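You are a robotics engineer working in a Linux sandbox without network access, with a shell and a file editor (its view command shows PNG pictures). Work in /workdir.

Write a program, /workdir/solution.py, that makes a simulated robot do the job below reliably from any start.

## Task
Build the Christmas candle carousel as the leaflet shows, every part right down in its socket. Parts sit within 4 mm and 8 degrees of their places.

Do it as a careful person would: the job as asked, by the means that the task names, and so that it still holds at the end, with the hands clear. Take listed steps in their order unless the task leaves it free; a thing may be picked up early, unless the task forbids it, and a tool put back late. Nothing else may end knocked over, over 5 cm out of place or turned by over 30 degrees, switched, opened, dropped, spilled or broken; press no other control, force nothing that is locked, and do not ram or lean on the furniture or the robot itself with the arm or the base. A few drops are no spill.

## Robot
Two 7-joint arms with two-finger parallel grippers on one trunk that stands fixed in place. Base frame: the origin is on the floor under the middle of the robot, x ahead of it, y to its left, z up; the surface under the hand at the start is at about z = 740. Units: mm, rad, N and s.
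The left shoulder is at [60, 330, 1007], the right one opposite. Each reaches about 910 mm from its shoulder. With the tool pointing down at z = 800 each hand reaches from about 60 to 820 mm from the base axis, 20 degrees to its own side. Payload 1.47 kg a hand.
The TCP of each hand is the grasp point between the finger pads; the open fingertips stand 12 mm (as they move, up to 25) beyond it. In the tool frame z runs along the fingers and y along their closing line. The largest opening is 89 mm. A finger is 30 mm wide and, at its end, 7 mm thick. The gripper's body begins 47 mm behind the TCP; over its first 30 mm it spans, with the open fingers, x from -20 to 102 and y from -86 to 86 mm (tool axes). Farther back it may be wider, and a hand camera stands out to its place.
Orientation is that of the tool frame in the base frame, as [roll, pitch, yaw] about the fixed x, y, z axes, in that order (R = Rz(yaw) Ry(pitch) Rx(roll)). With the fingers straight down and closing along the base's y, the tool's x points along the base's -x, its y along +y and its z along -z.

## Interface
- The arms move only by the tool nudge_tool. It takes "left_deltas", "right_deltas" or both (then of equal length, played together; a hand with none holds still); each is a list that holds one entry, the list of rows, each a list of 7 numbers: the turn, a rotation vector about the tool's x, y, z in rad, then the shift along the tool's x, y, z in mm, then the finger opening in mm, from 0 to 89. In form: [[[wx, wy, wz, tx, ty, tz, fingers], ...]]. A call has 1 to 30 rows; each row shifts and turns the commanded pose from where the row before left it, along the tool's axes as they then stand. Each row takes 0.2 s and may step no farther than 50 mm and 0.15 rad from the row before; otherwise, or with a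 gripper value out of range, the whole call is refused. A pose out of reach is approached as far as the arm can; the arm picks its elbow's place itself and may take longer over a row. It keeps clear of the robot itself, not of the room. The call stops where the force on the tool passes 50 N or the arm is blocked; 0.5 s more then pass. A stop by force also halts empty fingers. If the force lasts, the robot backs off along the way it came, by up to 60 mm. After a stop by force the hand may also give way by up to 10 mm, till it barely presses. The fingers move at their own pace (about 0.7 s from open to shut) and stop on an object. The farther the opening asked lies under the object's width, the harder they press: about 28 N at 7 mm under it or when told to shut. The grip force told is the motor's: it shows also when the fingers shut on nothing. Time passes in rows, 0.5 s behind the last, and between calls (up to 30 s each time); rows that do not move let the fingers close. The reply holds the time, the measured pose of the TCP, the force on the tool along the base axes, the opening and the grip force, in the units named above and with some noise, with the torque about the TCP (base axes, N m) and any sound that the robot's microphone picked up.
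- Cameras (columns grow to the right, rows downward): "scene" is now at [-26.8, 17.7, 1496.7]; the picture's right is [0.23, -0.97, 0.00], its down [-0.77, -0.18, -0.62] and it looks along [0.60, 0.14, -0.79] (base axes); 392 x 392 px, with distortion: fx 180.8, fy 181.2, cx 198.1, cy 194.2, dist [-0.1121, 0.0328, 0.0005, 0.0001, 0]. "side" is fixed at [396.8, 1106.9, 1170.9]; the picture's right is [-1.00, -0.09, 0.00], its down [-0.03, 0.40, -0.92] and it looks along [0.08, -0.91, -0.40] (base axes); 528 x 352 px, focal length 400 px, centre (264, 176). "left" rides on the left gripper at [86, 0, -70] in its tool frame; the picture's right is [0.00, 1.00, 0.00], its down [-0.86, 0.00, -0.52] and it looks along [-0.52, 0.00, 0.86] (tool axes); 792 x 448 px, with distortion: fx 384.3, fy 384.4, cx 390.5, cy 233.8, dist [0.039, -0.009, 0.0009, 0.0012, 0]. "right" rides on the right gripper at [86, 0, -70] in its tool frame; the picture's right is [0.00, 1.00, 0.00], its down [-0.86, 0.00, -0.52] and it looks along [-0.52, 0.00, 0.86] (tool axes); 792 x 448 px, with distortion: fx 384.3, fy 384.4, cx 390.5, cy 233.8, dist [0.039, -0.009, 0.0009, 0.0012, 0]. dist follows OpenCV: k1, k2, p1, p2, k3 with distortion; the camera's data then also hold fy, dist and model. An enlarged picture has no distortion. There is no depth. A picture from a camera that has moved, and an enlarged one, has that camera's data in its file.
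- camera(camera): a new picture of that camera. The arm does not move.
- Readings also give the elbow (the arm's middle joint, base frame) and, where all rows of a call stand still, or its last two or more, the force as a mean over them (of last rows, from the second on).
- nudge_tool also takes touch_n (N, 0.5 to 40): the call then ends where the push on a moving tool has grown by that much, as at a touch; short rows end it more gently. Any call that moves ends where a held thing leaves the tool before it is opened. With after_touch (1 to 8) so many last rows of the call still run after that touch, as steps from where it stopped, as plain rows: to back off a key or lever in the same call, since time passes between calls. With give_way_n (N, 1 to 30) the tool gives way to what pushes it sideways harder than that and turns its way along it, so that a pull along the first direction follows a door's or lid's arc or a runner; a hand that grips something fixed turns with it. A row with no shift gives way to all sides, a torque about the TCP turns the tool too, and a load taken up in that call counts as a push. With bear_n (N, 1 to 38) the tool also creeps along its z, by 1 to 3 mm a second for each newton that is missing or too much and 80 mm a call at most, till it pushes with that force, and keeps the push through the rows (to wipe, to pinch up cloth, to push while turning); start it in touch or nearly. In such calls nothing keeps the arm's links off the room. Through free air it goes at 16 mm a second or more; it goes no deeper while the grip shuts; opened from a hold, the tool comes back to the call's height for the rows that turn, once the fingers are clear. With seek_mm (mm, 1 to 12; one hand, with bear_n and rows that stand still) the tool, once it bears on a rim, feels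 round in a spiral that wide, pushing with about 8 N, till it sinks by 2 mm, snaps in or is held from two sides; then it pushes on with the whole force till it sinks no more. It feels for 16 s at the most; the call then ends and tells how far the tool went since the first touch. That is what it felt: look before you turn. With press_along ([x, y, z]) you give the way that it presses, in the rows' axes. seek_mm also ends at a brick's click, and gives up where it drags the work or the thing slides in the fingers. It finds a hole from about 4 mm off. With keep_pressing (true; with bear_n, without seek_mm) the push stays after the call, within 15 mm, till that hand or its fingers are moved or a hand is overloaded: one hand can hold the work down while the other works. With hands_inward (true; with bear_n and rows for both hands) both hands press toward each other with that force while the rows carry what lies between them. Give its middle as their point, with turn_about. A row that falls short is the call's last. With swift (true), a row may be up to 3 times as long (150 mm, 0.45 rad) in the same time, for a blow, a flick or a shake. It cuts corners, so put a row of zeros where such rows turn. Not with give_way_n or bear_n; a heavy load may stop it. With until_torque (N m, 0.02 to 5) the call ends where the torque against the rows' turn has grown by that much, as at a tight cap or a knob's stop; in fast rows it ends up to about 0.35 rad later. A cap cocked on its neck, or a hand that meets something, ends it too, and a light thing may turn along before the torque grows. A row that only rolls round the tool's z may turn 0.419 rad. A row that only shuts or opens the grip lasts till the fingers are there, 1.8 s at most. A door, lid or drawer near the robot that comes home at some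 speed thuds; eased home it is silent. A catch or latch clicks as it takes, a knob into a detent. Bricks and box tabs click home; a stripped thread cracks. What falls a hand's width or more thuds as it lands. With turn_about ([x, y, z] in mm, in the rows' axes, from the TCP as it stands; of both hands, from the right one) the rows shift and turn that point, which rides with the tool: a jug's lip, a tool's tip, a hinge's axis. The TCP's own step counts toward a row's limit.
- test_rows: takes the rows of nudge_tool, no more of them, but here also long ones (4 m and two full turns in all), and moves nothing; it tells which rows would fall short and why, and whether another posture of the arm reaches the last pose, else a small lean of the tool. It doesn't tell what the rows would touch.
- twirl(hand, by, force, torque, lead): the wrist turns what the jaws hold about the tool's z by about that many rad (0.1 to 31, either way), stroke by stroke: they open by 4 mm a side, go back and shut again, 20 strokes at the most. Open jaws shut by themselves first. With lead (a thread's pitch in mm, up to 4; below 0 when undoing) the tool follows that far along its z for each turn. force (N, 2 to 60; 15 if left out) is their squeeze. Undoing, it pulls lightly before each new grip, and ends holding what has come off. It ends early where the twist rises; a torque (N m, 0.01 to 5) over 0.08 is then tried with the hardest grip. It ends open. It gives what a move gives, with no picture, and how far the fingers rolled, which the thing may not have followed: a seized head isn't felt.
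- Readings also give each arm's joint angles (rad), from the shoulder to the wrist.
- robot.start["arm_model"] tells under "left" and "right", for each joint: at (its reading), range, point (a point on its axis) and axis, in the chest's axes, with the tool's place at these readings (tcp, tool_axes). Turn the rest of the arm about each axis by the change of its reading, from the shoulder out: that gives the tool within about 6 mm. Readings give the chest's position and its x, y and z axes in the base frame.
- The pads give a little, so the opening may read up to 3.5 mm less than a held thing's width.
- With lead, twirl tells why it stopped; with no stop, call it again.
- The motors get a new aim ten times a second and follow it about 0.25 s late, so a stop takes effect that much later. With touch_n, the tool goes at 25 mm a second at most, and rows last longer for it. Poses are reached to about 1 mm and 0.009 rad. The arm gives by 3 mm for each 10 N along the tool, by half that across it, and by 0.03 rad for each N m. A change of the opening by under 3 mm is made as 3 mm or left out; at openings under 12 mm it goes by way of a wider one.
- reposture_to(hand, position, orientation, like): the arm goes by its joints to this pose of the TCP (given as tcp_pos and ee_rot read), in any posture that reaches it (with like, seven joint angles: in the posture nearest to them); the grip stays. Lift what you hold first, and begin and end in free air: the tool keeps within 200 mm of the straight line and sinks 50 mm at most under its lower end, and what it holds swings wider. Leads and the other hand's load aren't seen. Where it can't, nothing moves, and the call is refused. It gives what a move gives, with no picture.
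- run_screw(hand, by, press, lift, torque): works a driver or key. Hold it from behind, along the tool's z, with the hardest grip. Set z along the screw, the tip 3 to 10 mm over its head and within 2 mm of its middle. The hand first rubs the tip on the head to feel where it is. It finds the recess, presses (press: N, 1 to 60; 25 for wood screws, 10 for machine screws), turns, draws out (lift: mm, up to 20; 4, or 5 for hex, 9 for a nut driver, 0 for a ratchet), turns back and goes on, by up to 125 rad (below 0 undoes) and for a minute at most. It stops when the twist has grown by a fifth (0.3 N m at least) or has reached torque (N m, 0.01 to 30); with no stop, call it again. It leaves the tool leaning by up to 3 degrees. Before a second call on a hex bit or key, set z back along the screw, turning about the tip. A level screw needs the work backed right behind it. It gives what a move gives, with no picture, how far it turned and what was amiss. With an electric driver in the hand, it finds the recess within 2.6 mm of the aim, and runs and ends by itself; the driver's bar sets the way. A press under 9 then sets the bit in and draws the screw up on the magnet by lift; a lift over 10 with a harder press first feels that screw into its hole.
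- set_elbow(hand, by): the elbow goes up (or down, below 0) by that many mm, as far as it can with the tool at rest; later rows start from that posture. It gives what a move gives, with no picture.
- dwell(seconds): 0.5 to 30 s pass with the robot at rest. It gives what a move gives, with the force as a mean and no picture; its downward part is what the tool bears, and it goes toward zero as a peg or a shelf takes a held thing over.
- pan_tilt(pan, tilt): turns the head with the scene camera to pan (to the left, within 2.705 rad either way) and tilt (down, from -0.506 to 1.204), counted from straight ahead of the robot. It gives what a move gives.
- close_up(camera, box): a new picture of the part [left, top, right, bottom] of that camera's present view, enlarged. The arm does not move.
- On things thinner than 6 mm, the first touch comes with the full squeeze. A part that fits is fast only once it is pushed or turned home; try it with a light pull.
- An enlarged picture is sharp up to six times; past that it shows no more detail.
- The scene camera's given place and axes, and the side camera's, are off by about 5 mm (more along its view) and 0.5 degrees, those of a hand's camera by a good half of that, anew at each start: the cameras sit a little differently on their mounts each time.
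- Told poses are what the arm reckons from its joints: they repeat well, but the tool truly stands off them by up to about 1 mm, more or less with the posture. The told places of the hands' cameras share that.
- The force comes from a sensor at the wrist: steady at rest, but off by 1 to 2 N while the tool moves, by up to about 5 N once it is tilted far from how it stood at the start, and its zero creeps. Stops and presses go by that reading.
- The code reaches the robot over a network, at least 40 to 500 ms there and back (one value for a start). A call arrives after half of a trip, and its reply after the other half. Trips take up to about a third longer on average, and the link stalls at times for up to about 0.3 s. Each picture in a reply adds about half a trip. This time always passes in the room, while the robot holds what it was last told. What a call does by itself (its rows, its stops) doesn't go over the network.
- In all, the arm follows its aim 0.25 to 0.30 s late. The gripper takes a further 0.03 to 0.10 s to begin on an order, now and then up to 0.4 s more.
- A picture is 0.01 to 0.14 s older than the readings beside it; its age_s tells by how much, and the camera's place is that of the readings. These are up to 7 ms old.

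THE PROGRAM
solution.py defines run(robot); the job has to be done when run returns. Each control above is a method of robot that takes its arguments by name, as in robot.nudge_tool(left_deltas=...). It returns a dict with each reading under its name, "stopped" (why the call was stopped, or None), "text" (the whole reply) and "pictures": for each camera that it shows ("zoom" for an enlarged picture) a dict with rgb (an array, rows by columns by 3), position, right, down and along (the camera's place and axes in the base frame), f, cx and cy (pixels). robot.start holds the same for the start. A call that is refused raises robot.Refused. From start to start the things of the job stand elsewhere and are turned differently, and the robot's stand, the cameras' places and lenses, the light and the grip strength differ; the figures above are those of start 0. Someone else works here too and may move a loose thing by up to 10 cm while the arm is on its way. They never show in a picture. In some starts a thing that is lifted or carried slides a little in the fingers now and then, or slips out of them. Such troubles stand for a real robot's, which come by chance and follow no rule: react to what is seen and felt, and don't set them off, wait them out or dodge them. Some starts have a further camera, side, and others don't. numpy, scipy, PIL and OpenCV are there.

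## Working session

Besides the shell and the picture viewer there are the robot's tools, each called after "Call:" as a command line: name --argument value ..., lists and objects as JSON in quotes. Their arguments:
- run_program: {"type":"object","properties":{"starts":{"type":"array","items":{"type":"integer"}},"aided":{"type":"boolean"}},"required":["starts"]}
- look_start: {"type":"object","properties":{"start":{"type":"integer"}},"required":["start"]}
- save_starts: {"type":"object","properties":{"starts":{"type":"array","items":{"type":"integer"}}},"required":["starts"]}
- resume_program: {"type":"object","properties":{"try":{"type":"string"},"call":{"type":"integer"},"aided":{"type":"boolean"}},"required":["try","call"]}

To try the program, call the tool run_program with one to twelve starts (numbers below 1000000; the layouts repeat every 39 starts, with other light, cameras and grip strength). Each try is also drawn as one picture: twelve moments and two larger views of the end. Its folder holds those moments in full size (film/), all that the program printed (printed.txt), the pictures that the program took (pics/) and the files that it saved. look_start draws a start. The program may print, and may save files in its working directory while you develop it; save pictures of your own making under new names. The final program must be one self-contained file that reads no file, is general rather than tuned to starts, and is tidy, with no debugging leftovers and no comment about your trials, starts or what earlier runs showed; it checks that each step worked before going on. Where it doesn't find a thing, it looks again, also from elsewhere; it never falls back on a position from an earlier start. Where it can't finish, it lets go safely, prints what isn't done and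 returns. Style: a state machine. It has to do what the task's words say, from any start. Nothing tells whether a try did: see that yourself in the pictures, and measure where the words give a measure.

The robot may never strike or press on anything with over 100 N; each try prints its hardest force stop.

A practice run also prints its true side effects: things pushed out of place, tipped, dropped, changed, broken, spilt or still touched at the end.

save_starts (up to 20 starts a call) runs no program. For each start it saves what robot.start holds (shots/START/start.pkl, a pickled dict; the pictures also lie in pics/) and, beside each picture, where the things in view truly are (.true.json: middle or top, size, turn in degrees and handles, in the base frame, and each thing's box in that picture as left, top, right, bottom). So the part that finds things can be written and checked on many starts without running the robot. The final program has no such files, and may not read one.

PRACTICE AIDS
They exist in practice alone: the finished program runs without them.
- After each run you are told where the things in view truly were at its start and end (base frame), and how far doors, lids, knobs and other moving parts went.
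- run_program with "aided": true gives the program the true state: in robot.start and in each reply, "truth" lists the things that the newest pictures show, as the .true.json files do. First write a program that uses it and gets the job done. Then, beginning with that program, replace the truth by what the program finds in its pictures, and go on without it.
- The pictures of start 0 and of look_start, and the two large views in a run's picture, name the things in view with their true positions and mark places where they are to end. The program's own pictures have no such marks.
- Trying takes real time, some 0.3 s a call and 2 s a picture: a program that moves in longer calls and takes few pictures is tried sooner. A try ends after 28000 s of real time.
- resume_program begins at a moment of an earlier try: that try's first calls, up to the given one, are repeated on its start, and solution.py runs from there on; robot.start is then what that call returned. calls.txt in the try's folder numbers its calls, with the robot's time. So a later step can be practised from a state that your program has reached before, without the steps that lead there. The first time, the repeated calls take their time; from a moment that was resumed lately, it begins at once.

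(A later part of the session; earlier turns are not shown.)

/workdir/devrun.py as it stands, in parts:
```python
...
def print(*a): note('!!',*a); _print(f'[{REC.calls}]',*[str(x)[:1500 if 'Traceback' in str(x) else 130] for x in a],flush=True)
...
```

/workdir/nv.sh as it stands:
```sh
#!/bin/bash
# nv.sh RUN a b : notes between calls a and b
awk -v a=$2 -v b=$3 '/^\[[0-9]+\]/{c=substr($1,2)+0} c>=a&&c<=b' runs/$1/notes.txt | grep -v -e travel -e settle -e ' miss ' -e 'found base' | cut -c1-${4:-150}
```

Call:
run_program --starts '[75,77,97,115,113,98,95,86,87,92,112,78]'

```text
start 75: the program ran to its end; ended at 1572 s after 860 calls; force stops 0; side effects: none; picture: runs/033_start75/film.png
truly, at the start (base frame, mm): carousel base middle [569.0, 121.0, 761.0], turned -92.0 degrees; carousel post middle [677.0, 413.0, 814.0], turned -76.0 degrees; small red candle middle [630.0, 402.0, 783.0], turned -76.0 degrees; carousel post middle [688.0, 369.0, 814.0], turned -76.0 degrees; small red candle middle [641.0, 357.0, 783.0], turned -76.0 degrees; carousel post middle [699.0, 324.0, 814.0], turned -76.0 degrees; small red candle middle [652.0, 313.0, 783.0], turned -76.0 degrees; carousel post middle [710.0, 279.0, 814.0], turned -76.0 degrees; small red candle middle [663.0, 268.0, 783.0], turned -76.0 degrees; carousel turntable middle [459.0, 333.0, 832.0], turned 91.0 degrees; little fir tree middle [735.0, -86.0, 769.0], turned -139.0 degrees; little fir tree middle [404.0, -254.0, 769.0], turned 108.0 degrees; little fir tree middle [375.0, -18.0, 769.0], turned -85.0 degrees; carousel cross middle [500.0, 471.0, 746.0], turned -175.0 degrees; carousel hub middle [315.0, -273.0, 750.0], turned 114.0 degrees; carousel vane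 middle [402.0, -117.0, 746.0], turned -74.0 degrees
truly, at the end (base frame, mm): carousel base middle [565.0, 123.0, 761.0], turned -92.0 degrees; carousel post middle [516.0, 76.0, 829.0], turned -92.0 degrees; small red candle middle [563.0, 38.0, 798.0], turned 103.0 degrees; carousel post middle [613.0, 73.0, 829.0], turned -74.0 degrees; small red candle middle [568.0, 207.0, 798.0], turned 10.0 degrees; carousel post middle [518.0, 173.0, 829.0], turned 178.0 degrees; small red candle middle [651.0, 120.0, 798.0], turned -12.0 degrees; carousel post middle [615.0, 170.0, 829.0], turned -3.0 degrees; small red candle middle [481.0, 125.0, 798.0], turned -62.0 degrees; carousel turntable middle [565.0, 123.0, 852.0], turned 73.0 degrees; little fir tree middle [535.0, 132.0, 819.0], turned 129.0 degrees; little fir tree middle [572.0, 92.0, 819.0], turned -7.0 degrees; little fir tree middle [589.0, 144.0, 820.0], turned 14.0 degrees; carousel cross middle [566.0, 123.0, 890.0], turned 88.0 degrees; carousel hub middle [564.0, 122.0, 941.0], turned 165.0 degrees; carousel vane middle [631.0, 104.0, 952.0], turned -15.0 degrees
[2] drops [('candle', 2), ('post', 3)]
[228] drop post at [647, 256, 913]
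[230] CARRY: the post has slipped from the left hand
[267] PICK: the fingers met something over the post at [570, 237, 747]
[317] INSERT: the base at [569, 121, 760] is not where it was
[351] INSERT: the base at [569, 121, 760] is not where it was
[524] drop candle at [594, 228, 894]
[526] CARRY: the candle has slipped from the left hand
[860] The carousel is built.

start 77: the program ran to its end; ended at 1879 s after 1031 calls; force stops 0; side effects: none; picture: runs/033_start77/film.png
truly, at the start (base frame, mm): carousel base middle [629.0, 187.0, 761.0], turned -80.0 degrees; carousel post middle [705.0, 501.0, 814.0], turned -87.0 degrees; small red candle middle [657.0, 498.0, 783.0], turned -87.0 degrees; carousel post middle [708.0, 455.0, 814.0], turned -87.0 degrees; small red candle middle [660.0, 452.0, 783.0], turned -87.0 degrees; carousel post middle [711.0, 409.0, 814.0], turned -87.0 degrees; small red candle middle [663.0, 406.0, 783.0], turned -87.0 degrees; carousel post middle [714.0, 363.0, 814.0], turned -87.0 degrees; small red candle middle [666.0, 361.0, 783.0], turned -87.0 degrees; carousel turntable middle [478.0, 399.0, 832.0], turned 22.0 degrees; little fir tree middle [409.0, 79.0, 769.0], turned 74.0 degrees; little fir tree middle [449.0, -56.0, 769.0], turned -123.0 degrees; little fir tree middle [393.0, -5.0, 769.0], turned -173.0 degrees; carousel cross middle [480.0, 571.0, 746.0], turned 170.0 degrees; carousel hub middle [425.0, -215.0, 750.0], turned 19.0 degrees; carousel vane middle [538.0, 7.0, 746.0], turned 133.0 degrees
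truly, at the end (base frame, mm): carousel base middle [629.0, 187.0, 761.0], turned -80.0 degrees; carousel post middle [669.0, 243.0, 829.0], turned -93.0 degrees; small red candle middle [713.0, 202.0, 798.0], turned -137.0 degrees; carousel post middle [572.0, 226.0, 829.0], turned 177.0 degrees; small red candle middle [545.0, 171.0, 798.0], turned 93.0 degrees; carousel post middle [686.0, 147.0, 829.0], turned 159.0 degrees; small red candle middle [615.0, 270.0, 798.0], turned -65.0 degrees; carousel post middle [589.0, 130.0, 829.0], turned -79.0 degrees; small red candle middle [644.0, 103.0, 798.0], turned 122.0 degrees; carousel turntable middle [629.0, 187.0, 852.0], turned -22.0 degrees; little fir tree middle [641.0, 216.0, 819.0], turned 178.0 degrees; little fir tree middle [599.0, 183.0, 820.0], turned 115.0 degrees; little fir tree middle [649.0, 162.0, 820.0], turned 163.0 degrees; carousel cross middle [629.0, 187.0, 890.0], turned 100.0 degrees; carousel hub middle [629.0, 188.0, 941.0], turned 56.0 degrees; carousel vane middle [660.0, 127.0, 952.0], turned -64.0 degrees
[2] drops [('post', 0), ('turntable', 0)]
[38] PICK: the turntable at [478, 399, 831] is not where it was
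[81] drop turntable at [607, 295, 901]
[83] CARRY: the turntable has slipped from the left hand
[238] drop post at [654, 430, 943]
[240] CARRY: the post has slipped from the left hand
[355] PICK: the left hand was stopped: stopped (left hand): the held thing left the tool; the commanded pose is now the measured one
[421] RELEASE: the post at [600, 573, 746] is not where it was
[845] RELEASE: the vane at [754, -212, 746] is not where it was
[904] RELEASE: the vane at [755, -211, 746] is not where it was
[1031] The carousel is built.

start 97: the program ran to its end; ended at 1565 s after 700 calls; force stops 0; side effects: none; picture: runs/033_start97/film.png
truly, at the start (base frame, mm): carousel base middle [652.0, 41.0, 761.0], turned -94.0 degrees; carousel post middle [752.0, 396.0, 814.0], turned -70.0 degrees; small red candle middle [707.0, 380.0, 783.0], turned -70.0 degrees; carousel post middle [768.0, 352.0, 814.0], turned -70.0 degrees; small red candle middle [723.0, 336.0, 783.0], turned -70.0 degrees; carousel post middle [783.0, 309.0, 814.0], turned -70.0 degrees; small red candle middle [738.0, 293.0, 783.0], turned -70.0 degrees; carousel post middle [799.0, 266.0, 814.0], turned -70.0 degrees; small red candle middle [753.0, 250.0, 783.0], turned -70.0 degrees; carousel turntable middle [615.0, 323.0, 823.0], turned -2.0 degrees; little fir tree middle [469.0, -308.0, 769.0], turned 74.0 degrees; little fir tree middle [462.0, -261.0, 769.0], turned 83.0 degrees; little fir tree middle [501.0, 89.0, 769.0], turned 178.0 degrees; carousel cross middle [576.0, 469.0, 746.0], turned 82.0 degrees; carousel hub middle [488.0, -394.0, 750.0], turned 97.0 degrees; carousel vane middle [484.0, -63.0, 746.0], turned -82.0 degrees
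truly, at the end (base frame, mm): carousel base middle [626.0, 137.0, 761.0], turned -94.0 degrees; carousel post middle [574.0, 91.0, 829.0], turned -89.0 degrees; small red candle middle [707.0, 379.0, 783.0], turned -72.0 degrees; carousel post middle [747.0, 361.0, 767.0], turned 23.0 degrees; small red candle middle [722.0, 336.0, 783.0], turned -70.0 degrees; carousel post middle [678.0, 182.0, 829.0], turned -43.0 degrees; small red candle middle [738.0, 293.0, 783.0], turned -70.0 degrees; carousel post middle [671.0, 85.0, 829.0], turned 50.0 degrees; small red candle middle [754.0, 250.0, 783.0], turned -70.0 degrees; carousel turntable middle [623.0, 139.0, 852.0], turned -35.0 degrees; little fir tree middle [593.0, 142.0, 818.0], turned -111.0 degrees; little fir tree middle [642.0, 164.0, 820.0], turned 68.0 degrees; little fir tree middle [637.0, 110.0, 821.0], turned -126.0 degrees; carousel cross middle [576.0, 469.0, 746.0], turned 82.0 degrees; carousel hub middle [488.0, -394.0, 750.0], turned 97.0 degrees; carousel vane middle [484.0, -63.0, 746.0], turned -82.0 degrees
[2] drops [('post', 0), ('candle', 0)]
[183] drop post at [731, 352, 918]
[185] CARRY: the post has slipped from the left hand
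[246] PICK: the post at [706, 380, 814] has been moved
[334] PICK: the post at [886, -79, 791] is not where it was
[364] SURVEY: not found: post
[392] CHOOSE: no hand can take a post to its seat
[421] CHOOSE: no hand can take a post to its seat
[447] CHOOSE: no hand can take a post to its seat
[481] PICK: the post at [901, -84, 784] is not where it was
[514] CHOOSE: no hand can take a post to its seat
[541] CHOOSE: no hand can take a post to its seat
[571] CHOOSE: no hand can take a post to its seat
[598] CHOOSE: no hand can take a post to its seat
[660] PICK: the post at [933, -94, 767] is not where it was
[694] PICK: the post at [933, -94, 767] is not where it was
[700] Not done, still to be built in: 1 x post, 1 x cross, 4 x candle, 1 x hub, 6 x vane

start 115: the program ran to its end; ended at 1839 s after 742 calls; force stops 0; side effects: cc post3 is still touched; picture: runs/033_start115/film.png
truly, at the start (base frame, mm): carousel base middle [573.0, 64.0, 761.0], turned -99.0 degrees; carousel post middle [660.0, 406.0, 814.0], turned -92.0 degrees; small red candle middle [612.0, 407.0, 783.0], turned -92.0 degrees; carousel post middle [659.0, 360.0, 814.0], turned -92.0 degrees; small red candle middle [611.0, 361.0, 783.0], turned -92.0 degrees; carousel post middle [658.0, 314.0, 814.0], turned -92.0 degrees; small red candle middle [610.0, 316.0, 783.0], turned -92.0 degrees; carousel post middle [657.0, 268.0, 814.0], turned -92.0 degrees; small red candle middle [609.0, 270.0, 783.0], turned -92.0 degrees; carousel turntable middle [519.0, 230.0, 823.0], turned 88.0 degrees; little fir tree middle [410.0, 42.0, 769.0], turned 79.0 degrees; little fir tree middle [418.0, -137.0, 769.0], turned -68.0 degrees; little fir tree middle [440.0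, -376.0, 769.0], turned -97.0 degrees; carousel cross middle [489.0, 477.0, 746.0], turned 105.0 degrees; carousel hub middle [471.0, -304.0, 750.0], turned -51.0 degrees; carousel vane middle [561.0, -119.0, 762.0], turned 90.0 degrees
truly, at the end (base frame, mm): carousel base middle [573.0, 64.0, 761.0], turned -99.0 degrees; carousel post middle [629.0, 104.0, 829.0], turned -145.0 degrees; small red candle middle [612.0, 408.0, 783.0], turned -92.0 degrees; carousel post middle [517.0, 24.0, 829.0], turned -89.0 degrees; small red candle middle [611.0, 362.0, 783.0], turned -92.0 degrees; carousel post middle [613.0, 8.0, 829.0], turned -54.0 degrees; small red candle middle [609.0, 316.0, 783.0], turned -92.0 degrees; carousel post middle [356.0, -420.0, 1078.0], turned 81.0 degrees; small red candle middle [608.0, 270.0, 783.0], turned -94.0 degrees; carousel turntable middle [572.0, 62.0, 852.0], turned 77.0 degrees; little fir tree middle [604.0, 45.0, 802.0], turned -91.0 degrees; little fir tree middle [593.0, 85.0, 820.0], turned 63.0 degrees; little fir tree middle [543.0, 70.0, 820.0], turned 66.0 degrees; carousel cross middle [608.0, 54.0, 833.0], turned -172.0 degrees; carousel hub middle [471.0, -304.0, 750.0], turned -51.0 degrees; carousel vane middle [561.0, -119.0, 762.0], turned 90.0 degrees
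[2] drops [('post', 1), ('candle', 3)]
[179] drop post at [650, 203, 860]
[181] CARRY: the post has slipped from the left hand
[290] INSERT: the base at [572, 64, 760] is not where it was
[325] INSERT: the base at [572, 63, 759] is not where it was
[431] RELEASE: the cross at [572, 64, 889] is not where it was
[460] SURVEY: not found: post, tree
[488] CHOOSE: no hand can take a tree to its seat
[517] CHOOSE: no hand can take a tree to its seat
[544] CHOOSE: no hand can take a tree to its seat
[574] CHOOSE: no hand can take a tree to its seat
[603] CHOOSE: no hand can take a tree to its seat
[631] CHOOSE: no hand can take a tree to its seat
[661] CHOOSE: no hand can take a tree to its seat
[688] CHOOSE: no hand can take a tree to its seat
[716] CHOOSE: no hand can take a tree to its seat
[741] CHOOSE: no hand can take a tree to its seat
[742] Not done, still to be built in: 1 x tree, 1 x post, 1 x cross, 4 x candle, 1 x hub, 6 x vane

start 113: the program ran to its end; ended at 2162 s after 1159 calls; force stops 0; side effects: none; picture: runs/033_start113/film.png
truly, at the start (base frame, mm): carousel base middle [647.0, 119.0, 761.0], turned -80.0 degrees; carousel post middle [758.0, 411.0, 814.0], turned -95.0 degrees; small red candle middle [710.0, 415.0, 783.0], turned -95.0 degrees; carousel post middle [754.0, 365.0, 814.0], turned -95.0 degrees; small red candle middle [707.0, 369.0, 783.0], turned -95.0 degrees; carousel post middle [751.0, 319.0, 814.0], turned -95.0 degrees; small red candle middle [703.0, 323.0, 783.0], turned -95.0 degrees; carousel post middle [747.0, 274.0, 814.0], turned -95.0 degrees; small red candle middle [699.0, 277.0, 783.0], turned -95.0 degrees; carousel turntable middle [771.0, 534.0, 832.0], turned 97.0 degrees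; little fir tree middle [508.0, -93.0, 769.0], turned 44.0 degrees; little fir tree middle [453.0, 50.0, 769.0], turned 99.0 degrees; little fir tree middle [507.0, -285.0, 769.0], turned 5.0 degrees; carousel cross middle [558.0, 460.0, 746.0], turned 107.0 degrees; carousel hub middle [500.0, -374.0, 750.0], turned -4.0 degrees; carousel vane middle [909.0, -180.0, 746.0], turned 74.0 degrees
truly, at the end (base frame, mm): carousel base middle [605.0, 124.0, 761.0], turned -81.0 degrees; carousel post middle [549.0, 164.0, 829.0], turned -154.0 degrees; small red candle middle [591.0, 208.0, 798.0], turned -80.0 degrees; carousel post middle [645.0, 180.0, 829.0], turned 36.0 degrees; small red candle middle [521.0, 110.0, 798.0], turned 118.0 degrees; carousel post middle [565.0, 68.0, 829.0], turned -95.0 degrees; small red candle middle [689.0, 138.0, 798.0], turned -151.0 degrees; carousel post middle [661.0, 84.0, 829.0], turned -170.0 degrees; small red candle middle [619.0, 41.0, 798.0], turned -107.0 degrees; carousel turntable middle [605.0, 124.0, 852.0], turned 52.0 degrees; little fir tree middle [580.0, 143.0, 819.0], turned 160.0 degrees; little fir tree middle [634.0, 137.0, 820.0], turned 165.0 degrees; little fir tree middle [601.0, 93.0, 819.0], turned -99.0 degrees; carousel cross middle [605.0, 124.0, 890.0], turned 9.0 degrees; carousel hub middle [604.0, 124.0, 941.0], turned -5.0 degrees; carousel vane middle [852.0, -146.0, 750.0], turned 93.0 degrees
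[2] drops [('post', 3), ('candle', 0)]
[254] drop post at [644, 228, 920]
[256] CARRY: the post has slipped from the left hand
[370] drop candle at [710, 369, 841]
[372] CARRY: the candle has slipped from the left hand
[480] PICK: the candle at [672, 369, 748] is not where it was
[639] PICK: the fingers did not shut on the vane at [909, -180, 747]
[890] RELEASE: the vane at [749, -41, 749] is not where it was
[943] RELEASE: the vane at [748, -41, 748] is not where it was
[995] RELEASE: the vane at [747, -40, 749] is not where it was
[1046] RELEASE: the vane at [747, -40, 749] is not where it was
[1101] RELEASE: the vane at [746, -40, 748] is not where it was
[1154] RELEASE: the vane at [746, -39, 748] is not where it was
[1159] Not done, still to be built in: 1 x vane

start 98: the program ran to its end; ended at 1515 s after 870 calls; force stops 0; side effects: none; picture: runs/033_start98/film.png
truly, at the start (base frame, mm): carousel base middle [732.0, 194.0, 761.0], turned -88.0 degrees; carousel post middle [733.0, 495.0, 814.0], turned -77.0 degrees; small red candle middle [686.0, 484.0, 783.0], turned -77.0 degrees; carousel post middle [743.0, 451.0, 814.0], turned -77.0 degrees; small red candle middle [696.0, 440.0, 783.0], turned -77.0 degrees; carousel post middle [754.0, 406.0, 814.0], turned -77.0 degrees; small red candle middle [707.0, 395.0, 783.0], turned -77.0 degrees; carousel post middle [764.0, 361.0, 814.0], turned -77.0 degrees; small red candle middle [717.0, 350.0, 783.0], turned -77.0 degrees; carousel turntable middle [537.0, 421.0, 837.0], turned -94.0 degrees; little fir tree middle [500.0, 277.0, 769.0], turned -22.0 degrees; little fir tree middle [528.0, 150.0, 769.0], turned -67.0 degrees; little fir tree middle [532.0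, 56.0, 769.0], turned 129.0 degrees; carousel cross middle [625.0, 670.0, 746.0], turned 133.0 degrees; carousel hub middle [644.0, -163.0, 750.0], turned -166.0 degrees; carousel vane middle [653.0, 21.0, 746.0], turned 37.0 degrees
truly, at the end (base frame, mm): carousel base middle [628.0, 236.0, 761.0], turned -85.0 degrees; carousel post middle [575.0, 280.0, 829.0], turned -95.0 degrees; small red candle middle [712.0, 245.0, 798.0], turned -147.0 degrees; carousel post middle [584.0, 183.0, 829.0], turned -40.0 degrees; small red candle middle [620.0, 321.0, 798.0], turned -83.0 degrees; carousel post middle [681.0, 192.0, 829.0], turned 77.0 degrees; small red candle middle [543.0, 228.0, 798.0], turned 40.0 degrees; carousel post middle [672.0, 289.0, 829.0], turned -147.0 degrees; small red candle middle [636.0, 152.0, 798.0], turned 119.0 degrees; carousel turntable middle [628.0, 236.0, 852.0], turned -86.0 degrees; little fir tree middle [659.0, 238.0, 820.0], turned -118.0 degrees; little fir tree middle [610.0, 262.0, 820.0], turned -28.0 degrees; little fir tree middle [614.0, 208.0, 819.0], turned 91.0 degrees; carousel cross middle [628.0, 236.0, 890.0], turned 5.0 degrees; carousel hub middle [627.0, 235.0, 941.0], turned -113.0 degrees; carousel vane middle [654.0, 299.0, 952.0], turned 67.0 degrees
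[2] drops [('tree', 0), ('turntable', 0)]
[39] PICK: the base at [733, 194, 761] is not where it was
[100] drop turntable at [578, 363, 891]
[102] CARRY: the turntable has slipped from the left hand
[169] drop tree at [522, 134, 928]
[171] CARRY: the tree has slipped from the left hand
[870] The carousel is built.

start 95: the program ran to its end; ended at 1955 s after 885 calls; force stops 0; side effects: cc hub on the floor; picture: runs/033_start95/film.png
truly, at the start (base frame, mm): carousel base middle [662.0, 104.0, 761.0], turned -81.0 degrees; carousel post middle [771.0, 391.0, 814.0], turned -123.0 degrees; small red candle middle [731.0, 417.0, 783.0], turned -123.0 degrees; carousel post middle [746.0, 352.0, 814.0], turned -123.0 degrees; small red candle middle [706.0, 378.0, 783.0], turned -123.0 degrees; carousel post middle [721.0, 313.0, 814.0], turned -123.0 degrees; small red candle middle [681.0, 339.0, 783.0], turned -123.0 degrees; carousel post middle [696.0, 275.0, 814.0], turned -123.0 degrees; small red candle middle [656.0, 301.0, 783.0], turned -123.0 degrees; carousel turntable middle [526.0, 292.0, 837.0], turned -90.0 degrees; little fir tree middle [491.0, -127.0, 769.0], turned 141.0 degrees; little fir tree middle [492.0, 108.0, 769.0], turned -158.0 degrees; little fir tree middle [872.0, -199.0, 769.0], turned 148.0 degrees; carousel cross middle [520.0, 448.0, 746.0], turned -100.0 degrees; carousel hub middle [484.0, -271.0, 750.0], turned 35.0 degrees; carousel vane middle [625.0, -95.0, 762.0], turned 89.0 degrees
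truly, at the end (base frame, mm): carousel base middle [617.0, 148.0, 761.0], turned -78.0 degrees; carousel post middle [676.0, 111.0, 829.0], turned -169.0 degrees; small red candle middle [534.0, 130.0, 798.0], turned -1.0 degrees; carousel post middle [559.0, 185.0, 829.0], turned -110.0 degrees; small red candle middle [599.0, 231.0, 798.0], turned -89.0 degrees; carousel post middle [654.0, 206.0, 829.0], turned -151.0 degrees; small red candle middle [636.0, 65.0, 798.0], turned 118.0 degrees; carousel post middle [580.0, 90.0, 829.0], turned -137.0 degrees; small red candle middle [701.0, 166.0, 798.0], turned -154.0 degrees; carousel turntable middle [618.0, 148.0, 852.0], turned -104.0 degrees; little fir tree middle [609.0, 179.0, 820.0], turned 5.0 degrees; little fir tree middle [647.0, 141.0, 819.0], turned -36.0 degrees; little fir tree middle [596.0, 127.0, 820.0], turned -171.0 degrees; carousel cross middle [618.0, 148.0, 890.0], turned -167.0 degrees; carousel hub middle [1071.0, 2010.0, 10.0], turned 18.0 degrees; carousel vane middle [625.0, -95.0, 762.0], turned 89.0 degrees
[2] drops [('hub', 0), ('candle', 3)]
[429] drop candle at [660, 247, 953]
[431] CARRY: the candle has slipped from the left hand
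[477] CHOOSE: no hand can take a candle to its seat
[551] drop hub at [626, 90, 1001]
[553] CARRY: the hub has slipped from the left hand
[602] RELEASE: the hub at [557, 14, 811] is not where it was
[640] PICK: the hub at [588, -351, 768] is not where it was
[670] CHOOSE: no hand can take a hub to its seat
[706] PICK: the hub at [686, -86, 767] is not where it was
[743] PICK: the hub at [685, -86, 769] is not where it was
[773] CHOOSE: no hand can take a hub to its seat
[803] CHOOSE: no hand can take a hub to its seat
[830] CHOOSE: no hand can take a hub to its seat
[858] CHOOSE: no hand can take a hub to its seat
[884] CHOOSE: no hand can take a hub to its seat
[885] Not done, still to be built in: 1 x hub, 6 x vane

start 86: the program ran to its end; ended at 1131 s after 490 calls; force stops 2, the hardest at 80 N; side effects: none; picture: runs/033_start86/film.png
truly, at the start (base frame, mm): carousel base middle [698.0, 68.0, 761.0], turned -94.0 degrees; carousel post middle [776.0, 450.0, 814.0], turned -100.0 degrees; small red candle middle [728.0, 458.0, 783.0], turned -100.0 degrees; carousel post middle [768.0, 404.0, 814.0], turned -100.0 degrees; small red candle middle [721.0, 412.0, 783.0], turned -100.0 degrees; carousel post middle [760.0, 359.0, 814.0], turned -100.0 degrees; small red candle middle [713.0, 367.0, 783.0], turned -100.0 degrees; carousel post middle [752.0, 314.0, 814.0], turned -100.0 degrees; small red candle middle [705.0, 322.0, 783.0], turned -100.0 degrees; carousel turntable middle [508.0, 192.0, 832.0], turned 70.0 degrees; little fir tree middle [845.0, -4.0, 769.0], turned 65.0 degrees; little fir tree middle [499.0, -341.0, 769.0], turned 88.0 degrees; little fir tree middle [519.0, -9.0, 769.0], turned 19.0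 degrees; carousel cross middle [589.0, 524.0, 746.0], turned -2.0 degrees; carousel hub middle [564.0, -251.0, 750.0], turned 14.0 degrees; carousel vane middle [523.0, -130.0, 746.0], turned -133.0 degrees
truly, at the end (base frame, mm): carousel base middle [627.0, 77.0, 761.0], turned -99.0 degrees; carousel post middle [776.0, 450.0, 814.0], turned -100.0 degrees; small red candle middle [728.0, 458.0, 783.0], turned -100.0 degrees; carousel post middle [768.0, 404.0, 814.0], turned -100.0 degrees; small red candle middle [721.0, 412.0, 783.0], turned -100.0 degrees; carousel post middle [760.0, 359.0, 814.0], turned -100.0 degrees; small red candle middle [713.0, 367.0, 783.0], turned -100.0 degrees; carousel post middle [752.0, 314.0, 814.0], turned -100.0 degrees; small red candle middle [705.0, 322.0, 783.0], turned -100.0 degrees; carousel turntable middle [667.0, 87.0, 843.0], turned 55.0 degrees; little fir tree middle [845.0, -4.0, 769.0], turned 65.0 degrees; little fir tree middle [499.0, -341.0, 769.0], turned 88.0 degrees; little fir tree middle [519.0, -9.0, 769.0], turned 19.0 degrees; carousel cross middle [589.0, 524.0, 746.0], turned -2.0 degrees; carousel hub middle [564.0, -251.0, 750.0], turned 14.0 degrees; carousel vane middle [523.0, -130.0, 746.0], turned -133.0 degrees
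[2] drops [('turntable', 0), ('tree', 1)]
[68] drop turntable at [616, 93, 901]
[70] CARRY: the turntable has slipped from the left hand
[99] SURVEY: not found: turntable
[138] PICK: the turntable at [617, 88, 834] is not where it was
[177] PICK: the left hand did not arrive: out of reach
[214] PICK: the left hand did not arrive: out of reach
[252] PICK: the left hand was stopped: stopped (left hand): the force on the tool passed its limit at 80 N (the readings are from after 
[291] PICK: the turntable at [665, 100, 824] is not where it was
[329] PICK: the fingers met something over the base at [628, 77, 762]
[368] PICK: the fingers met something over the base at [627, 77, 761]
[406] PICK: the turntable at [661, 94, 827] is not where it was
[447] PICK: the left hand was stopped: stopped in row 3 (left hand): the force on the tool passed its limit at 56 N (the readings are fr
[485] PICK: the turntable at [669, 86, 828] is not where it was
[490] Not done, still to be built in: 1 x turntable, 3 x tree, 4 x post, 1 x cross, 4 x candle, 1 x hub, 6 x vane

start 87: the program ran to its end; ended at 1491 s after 788 calls; force stops 0; side effects: none; picture: runs/033_start87/film.png
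truly, at the start (base frame, mm): carousel base middle [479.0, 196.0, 761.0], turned -75.0 degrees; carousel post middle [596.0, 502.0, 814.0], turned -91.0 degrees; small red candle middle [548.0, 503.0, 783.0], turned -91.0 degrees; carousel post middle [595.0, 456.0, 814.0], turned -91.0 degrees; small red candle middle [547.0, 457.0, 783.0], turned -91.0 degrees; carousel post middle [594.0, 410.0, 814.0], turned -91.0 degrees; small red candle middle [546.0, 411.0, 783.0], turned -91.0 degrees; carousel post middle [593.0, 364.0, 814.0], turned -91.0 degrees; small red candle middle [545.0, 365.0, 783.0], turned -91.0 degrees; carousel turntable middle [743.0, 519.0, 832.0], turned -69.0 degrees; little fir tree middle [527.0, -225.0, 769.0], turned 131.0 degrees; little fir tree middle [307.0, 50.0, 769.0], turned 28.0 degrees; little fir tree middle [306.0, 127.0, 769.0], turned 47.0 degrees; carousel cross middle [428.0, 524.0, 746.0], turned 99.0 degrees; carousel hub middle [372.0, -95.0, 750.0], turned -31.0 degrees; carousel vane middle [456.0, -256.0, 746.0], turned -116.0 degrees
truly, at the end (base frame, mm): carousel base middle [479.0, 196.0, 761.0], turned -75.0 degrees; carousel post middle [419.0, 231.0, 829.0], turned -102.0 degrees; small red candle middle [562.0, 219.0, 798.0], turned -146.0 degrees; carousel post middle [445.0, 137.0, 829.0], turned 121.0 degrees; small red candle middle [397.0, 175.0, 798.0], turned 146.0 degrees; carousel post middle [514.0, 256.0, 829.0], turned -163.0 degrees; small red candle middle [457.0, 278.0, 798.0], turned -65.0 degrees; carousel post middle [539.0, 162.0, 829.0], turned 179.0 degrees; small red candle middle [501.0, 115.0, 798.0], turned 115.0 degrees; carousel turntable middle [479.0, 196.0,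 852.0], turned -103.0 degrees; little fir tree middle [470.0, 225.0, 820.0], turned 111.0 degrees; little fir tree middle [509.0, 188.0, 820.0], turned 41.0 degrees; little fir tree middle [457.0, 173.0, 819.0], turned -50.0 degrees; carousel cross middle [480.0, 196.0, 890.0], turned 15.0 degrees; carousel hub middle [479.0, 194.0, 941.0], turned 0.0 degrees; carousel vane middle [444.0, 135.0, 950.0], turned -120.0 degrees
[2] drops [('candle', 3), ('tree', 0)]
[78] drop tree at [546, -151, 853]
[80] CARRY: the tree has slipped from the left hand
[412] drop candle at [549, 457, 869]
[414] CARRY: the candle has slipped from the left hand
[788] The carousel is built.

start 92: the program ran to its end; ended at 1793 s after 1001 calls; force stops 0; side effects: none; picture: runs/033_start92/film.png
truly, at the start (base frame, mm): carousel base middle [429.0, 55.0, 761.0], turned -81.0 degrees; carousel post middle [572.0, 385.0, 814.0], turned -99.0 degrees; small red candle middle [524.0, 393.0, 783.0], turned -99.0 degrees; carousel post middle [564.0, 339.0, 814.0], turned -99.0 degrees; small red candle middle [517.0, 347.0, 783.0], turned -99.0 degrees; carousel post middle [557.0, 294.0, 814.0], turned -99.0 degrees; small red candle middle [509.0, 302.0, 783.0], turned -99.0 degrees; carousel post middle [549.0, 249.0, 814.0], turned -99.0 degrees; small red candle middle [502.0, 256.0, 783.0], turned -99.0 degrees; carousel turntable middle [364.0, 279.0, 832.0], turned -179.0 degrees; little fir tree middle [253.0, -39.0, 769.0], turned -90.0 degrees; little fir tree middle [303.0, -121.0, 769.0], turned -92.0 degrees; little fir tree middle [296.0, -187.0, 769.0], turned 147.0 degrees; carousel cross middle [345.0, 478.0, 746.0], turned 65.0 degrees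; carousel hub middle [292.0, -274.0, 750.0], turned -7.0 degrees; carousel vane middle [416.0, -145.0, 762.0], turned 80.0 degrees
truly, at the end (base frame, mm): carousel base middle [429.0, 55.0, 761.0], turned -81.0 degrees; carousel post middle [388.0, -1.0, 829.0], turned 124.0 degrees; small red candle middle [442.0, -29.0, 798.0], turned 105.0 degrees; carousel post middle [469.0, 111.0, 829.0], turned -171.0 degrees; small red candle middle [416.0, 139.0, 798.0], turned 9.0 degrees; carousel post middle [373.0, 96.0, 829.0], turned -146.0 degrees; small red candle middle [512.0, 69.0, 798.0], turned -163.0 degrees; carousel post middle [484.0, 14.0, 829.0], turned 172.0 degrees; small red candle middle [345.0, 42.0, 798.0], turned 100.0 degrees; carousel turntable middle [428.0, 55.0, 852.0], turned 146.0 degrees; little fir tree middle [460.0, 53.0, 820.0], turned 23.0 degrees; little fir tree middle [414.0, 83.0, 819.0], turned -102.0 degrees; little fir tree middle [411.0, 29.0, 819.0], turned 95.0 degrees; carousel cross middle [429.0, 54.0, 890.0], turned -171.0 degrees; carousel hub middle [428.0, 54.0, 941.0], turned 26.0 degrees; carousel vane middle [423.0, -15.0, 949.0], turned -94.0 degrees
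[2] drops [('cross', 0), ('tree', 0)]
[45] PICK: the turntable has slipped from the left hand
[117] drop tree at [332, -88, 946]
[119] CARRY: the tree has slipped from the right hand
[356] PICK: the cross has slipped from the left hand
[396] drop cross at [410, 413, 834]
[398] CARRY: the cross has slipped from the left hand
[786] INSERT: the stand at [319, 266, 751] has been moved
[802] SURVEY: the left hand was stopped: stopped (right hand): the held thing left the tool; the commanded pose is now the measured one
[817] SURVEY: the vane has slipped from the right hand
[853] PICK: the vane at [329, -316, 1028] is not where it was
[886] PICK: the vane at [329, -316, 1028] is not where it was
[1001] The carousel is built.

start 112: the program ran to its end; ended at 1493 s after 759 calls; force stops 0; side effects: none; picture: runs/033_start112/film.png
truly, at the start (base frame, mm): carousel base middle [523.0, 173.0, 761.0], turned -89.0 degrees; carousel post middle [613.0, 494.0, 814.0], turned -96.0 degrees; small red candle middle [565.0, 499.0, 783.0], turned -96.0 degrees; carousel post middle [608.0, 449.0, 814.0], turned -96.0 degrees; small red candle middle [560.0, 454.0, 783.0], turned -96.0 degrees; carousel post middle [603.0, 403.0, 814.0], turned -96.0 degrees; small red candle middle [555.0, 408.0, 783.0], turned -96.0 degrees; carousel post middle [598.0, 357.0, 814.0], turned -96.0 degrees; small red candle middle [550.0, 362.0, 783.0], turned -96.0 degrees; carousel turntable middle [393.0, 364.0, 837.0], turned -101.0 degrees; little fir tree middle [357.0, 252.0, 769.0], turned -90.0 degrees; little fir tree middle [373.0, 101.0, 769.0], turned -120.0 degrees; little fir tree middle [415.0, -273.0, 769.0], turned -35.0 degrees; carousel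 cross middle [496.0, 611.0, 746.0], turned -177.0 degrees; carousel hub middle [368.0, -176.0, 750.0], turned -55.0 degrees; carousel vane middle [431.0, 3.0, 746.0], turned -42.0 degrees
truly, at the end (base frame, mm): carousel base middle [524.0, 172.0, 761.0], turned -90.0 degrees; carousel post middle [573.0, 220.0, 829.0], turned 178.0 degrees; small red candle middle [609.0, 171.0, 798.0], turned -167.0 degrees; carousel post middle [475.0, 123.0, 829.0], turned -105.0 degrees; small red candle middle [523.0, 87.0, 798.0], turned 92.0 degrees; carousel post middle [573.0, 123.0, 829.0], turned 148.0 degrees; small red candle middle [439.0, 172.0, 798.0], turned 138.0 degrees; carousel post middle [475.0, 221.0, 829.0], turned -18.0 degrees; small red candle middle [525.0, 257.0, 798.0], turned -92.0 degrees; carousel turntable middle [524.0, 171.0, 852.0], turned -122.0 degrees; little fir tree middle [524.0, 203.0, 820.0], turned 3.0 degrees; little fir tree middle [496.0, 157.0, 819.0], turned 119.0 degrees; little fir tree middle [550.0, 156.0, 820.0], turned -122.0 degrees; carousel cross middle [524.0, 171.0, 890.0], turned 90.0 degrees; carousel hub middle [523.0, 171.0, 941.0], turned -14.0 degrees; carousel vane middle [571.0, 221.0, 952.0], turned 46.0 degrees
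[2] drops [('candle', 2), ('post', 0)]
[149] drop post at [601, 237, 884]
[151] CARRY: the post has slipped from the left hand
[402] drop candle at [536, 405, 829]
[404] CARRY: the candle has slipped from the left hand
[759] The carousel is built.

start 78: the program ran to its end; ended at 2672 s after 1193 calls; force stops 0; side effects: none; picture: runs/033_start78/film.png
truly, at the start (base frame, mm): carousel base middle [559.0, 158.0, 761.0], turned -78.0 degrees; carousel post middle [654.0, 509.0, 814.0], turned -74.0 degrees; small red candle middle [608.0, 496.0, 783.0], turned -74.0 degrees; carousel post middle [666.0, 464.0, 814.0], turned -74.0 degrees; small red candle middle [620.0, 452.0, 783.0], turned -74.0 degrees; carousel post middle [678.0, 420.0, 814.0], turned -74.0 degrees; small red candle middle [632.0, 407.0, 783.0], turned -74.0 degrees; carousel post middle [691.0, 376.0, 814.0], turned -74.0 degrees; small red candle middle [645.0, 363.0, 783.0], turned -74.0 degrees; carousel turntable middle [481.0, 387.0, 832.0], turned 96.0 degrees; little fir tree middle [354.0, -141.0, 769.0], turned -85.0 degrees; little fir tree middle [401.0, 76.0, 769.0], turned -96.0 degrees; little fir tree middle [377.0, -52.0, 769.0], turned 57.0 degrees; carousel cross middle [445.0, 568.0, 746.0], turned -48.0 degrees; carousel hub middle [429.0, -289.0, 750.0], turned 32.0 degrees; carousel vane middle [417.0, -169.0, 746.0], turned 73.0 degrees
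truly, at the end (base frame, mm): carousel base middle [559.0, 158.0, 761.0], turned -78.0 degrees; carousel post middle [501.0, 196.0, 829.0], turned -104.0 degrees; small red candle middle [642.0, 175.0, 798.0], turned -128.0 degrees; carousel post middle [522.0, 100.0, 829.0], turned -77.0 degrees; small red candle middle [577.0, 75.0, 798.0], turned -86.0 degrees; carousel post middle [617.0, 120.0, 829.0], turned -40.0 degrees; small red candle middle [541.0, 241.0, 798.0], turned 9.0 degrees; carousel post middle [597.0, 216.0, 829.0], turned -63.0 degrees; small red candle middle [476.0, 141.0, 798.0], turned 11.0 degrees; carousel turntable middle [560.0, 158.0, 852.0], turned 72.0 degrees; little fir tree middle [582.0, 180.0, 820.0], turned 14.0 degrees; little fir tree middle [530.0, 168.0, 819.0], turned 2.0 degrees; little fir tree middle [566.0, 127.0, 820.0], turned -64.0 degrees; carousel cross middle [559.0, 158.0, 890.0], turned -169.0 degrees; carousel hub middle [373.0, -42.0, 750.0], turned -83.0 degrees; carousel vane middle [417.0, -169.0, 746.0], turned 73.0 degrees
[2] drops [('candle', 0), ('hub', 0)]
[249] PICK: the cross at [444, 569, 744] is not where it was
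[330] drop candle at [648, 206, 873]
[332] CARRY: the candle has slipped from the left hand
[489] drop hub at [552, -103, 917]
[491] CARRY: the hub has slipped from the left hand
[580] INSERT: the hub does not find its seat
[644] INSERT: the hub does not find its seat
[683] RELEASE: the hub at [566, -18, 767] is not where it was
[760] RELEASE: the hub at [559, 158, 940] is not where it was
[810] RELEASE: the hub at [732, 191, 788] is not where it was
[883] INSERT: the hub does not find its seat
[950] INSERT: the hub does not find its seat
[1031] INSERT: the hub does not find its seat
[1098] INSERT: the hub does not find its seat
[1183] INSERT: the hub does not find its seat
[1193] Not done, still to be built in: 1 x hub, 6 x vane
```

```bash
cd /workdir
cat > nz.sh <<'EOF'
#!/bin/bash
# nz.sh RUN a b kind : short notes, scene lines only with the loose things of that kind
./nv.sh $1 $2 $3 3000 | python -c "
import sys,re
for l in sys.stdin:
    l=l.rstrip()
    if l.startswith('   scene'): l='   scene '+' '.join(re.findall(r'(?:$4) at [^;]*;' if '$5' else r'(?:$4) at [^*;]*;',l))
    if re.match(r'\[\d+\] (CHOOSE|RECOVER)',l) or l.startswith('   review tree'): continue
    print(re.sub(r' t=.*','',l)[:170])"
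EOF
chmod +x nz.sh; ./nz.sh 033_start113 620 680 vane; echo ...; ./nz.sh 033_start113 860 1000 vane
```

```text
[628] RELEASE
   found hub at [604, 124, 941] [ 0.83 -0.08 -0.15] [ 4.5 -2.2 -0. ] z 930.56 0.98 0.98 286
   found vane at [564, 66, 946] [-0.14  0.02  0.17] [ 1.9 -1.4 -0.2] z 948.85 0.97 0.92 137
   seated vane 4 [ 0.05 -0.12  0.17] [ 0.1  2.3 -0.2]
[631] PICK
   plan vane at [910, -180, 746] right CARRY 7.9 lean -20 cost 5.2
   found vane at [910, -180, 746] [-0.3  -0.25 -0.01] [0.7 0.1 0.4] z 753.76 0.93 0.92 490
   down [-0.38 -0.23  0.01] [ 1.4 -0.6  1.5] None
   grip 0.0 7.9 22.0 [ 1.8 -0.7  1.4]
!! PICK: the fingers did not shut on the vane at [909, -180, 747]
[641] SURVEY
   review vane at [909, -180, 747] [-3.9 -0.9 -0.2] 0.06 0.0
   scene vane at [763, -267, 746]; vane at [803, 76, 746]; vane at [582, -261, 746]; vane at [620, -386, 746]; vane at [855, -147, 749];
[670] PICK
   plan vane at [620, -386, 746] right CARRY 7.9 lean 0 cost 5.2
   found vane at [620, -386, 746] [0.07 0.01 0.52] [-0.1  0.3  0.1] z 753.16 0.89 0.94 389
   down [-0.01 -0.6  -0.78] [ 0.6  1.3 -0.2] None
   grip 7.9 7.9 27.9 [ 0.4  1.1 -0.2]
   lifted 7.9 [ 0.6  1.  -0.1] -0.2
   hold [-0.95 -0.3   0.81] [ 1.4 -0.   0.9] 0.88 0.77 0.9 112
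...
[863] RELEASE
   found hub at [605, 124, 940] [ 0.41 -0.12  0.41] [ 1.  -4.4  0.1] z 930.86 0.96 0.99 180
   found vane at [535, 129, 947] [-0.04  0.02  0.39] [-0.3 -2.  -0.2] z 949.63 0.96 0.93 169
   seated vane 3 [ 0.02 -0.03  0.39] [ 0.2  2.  -0.1]
[866] PICK
   plan vane at [855, -147, 749] right SLIDE 0 lean -168 cost 8.4
   found vane at [855, -147, 749] [-0.06  0.81 -0.14] [-0.2  0.2  0.1] z 755.05 0.97 0.94 613
[879] SLIDE
   pressed [ 1.2 -1.4  2.7] 749.9427290200107
   slid [ 3.1 -3.1  4.8] None
[884] RELEASE
   found vane at [749, -41, 749] [  8.75   0.84 -10.58] [  6.9 122.3   3.9] z 744.47 0.08 0.0 554
!! RELEASE: the vane at [749, -41, 749] is not where it was
[892] SURVEY
   review vane at [749, -41, 749] [-1.   0.6  0.2] 0.08 0.0
   scene vane at [854, -147, 749];
[922] PICK
   plan vane at [854, -147, 749] right SLIDE 0 lean -169 cost 8.3
   found vane at [854, -147, 749] [ 0.38  0.52 -0.7 ] [-0.5  0.4 -0.2] z 754.85 0.84 0.94 600
[932] SLIDE
   pressed [ 1.3 -1.2  2.2] 749.9427290200107
   slid [ 3.6 -3.3  5.6] None
[937] RELEASE
   found vane at [748, -41, 748] [ 1.47 -1.22 -1.28] [ -0.9 176.8 -24.6] z 753.57 0.11 0.0 508
!! RELEASE: the vane at [748, -41, 748] is not where it was
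[945] SURVEY
   review vane at [748, -41, 748] [  9.3   0.4 -10.4] 0.07 0.0
   scene vane at [854, -147, 749];
[974] PICK
   plan vane at [854, -147, 749] right SLIDE 0 lean -168 cost 8.4
   found vane at [854, -147, 749] [-0.47  0.24  0.64] [-1.1  0.5 -0.1] z 755.47 0.98 0.95 595
[984] SLIDE
   pressed [ 1.  -1.2  2.1] 749.7427290200106
   slid [ 2.3 -3.3  4.9] None
[989] RELEASE
   found vane at [747, -40, 749] [ 4.36 -0.54 -1.95] [ -6.4 175.8 -25.3] z 753.52 0.1 0.0 602
!! RELEASE: the vane at [747, -40, 749] is not where it was
[997] SURVEY
   review vane at [747, -40, 749] [  7.9  -0.9 -11. ] 0.07 0.0
   scene vane at [854, -147, 749];
```

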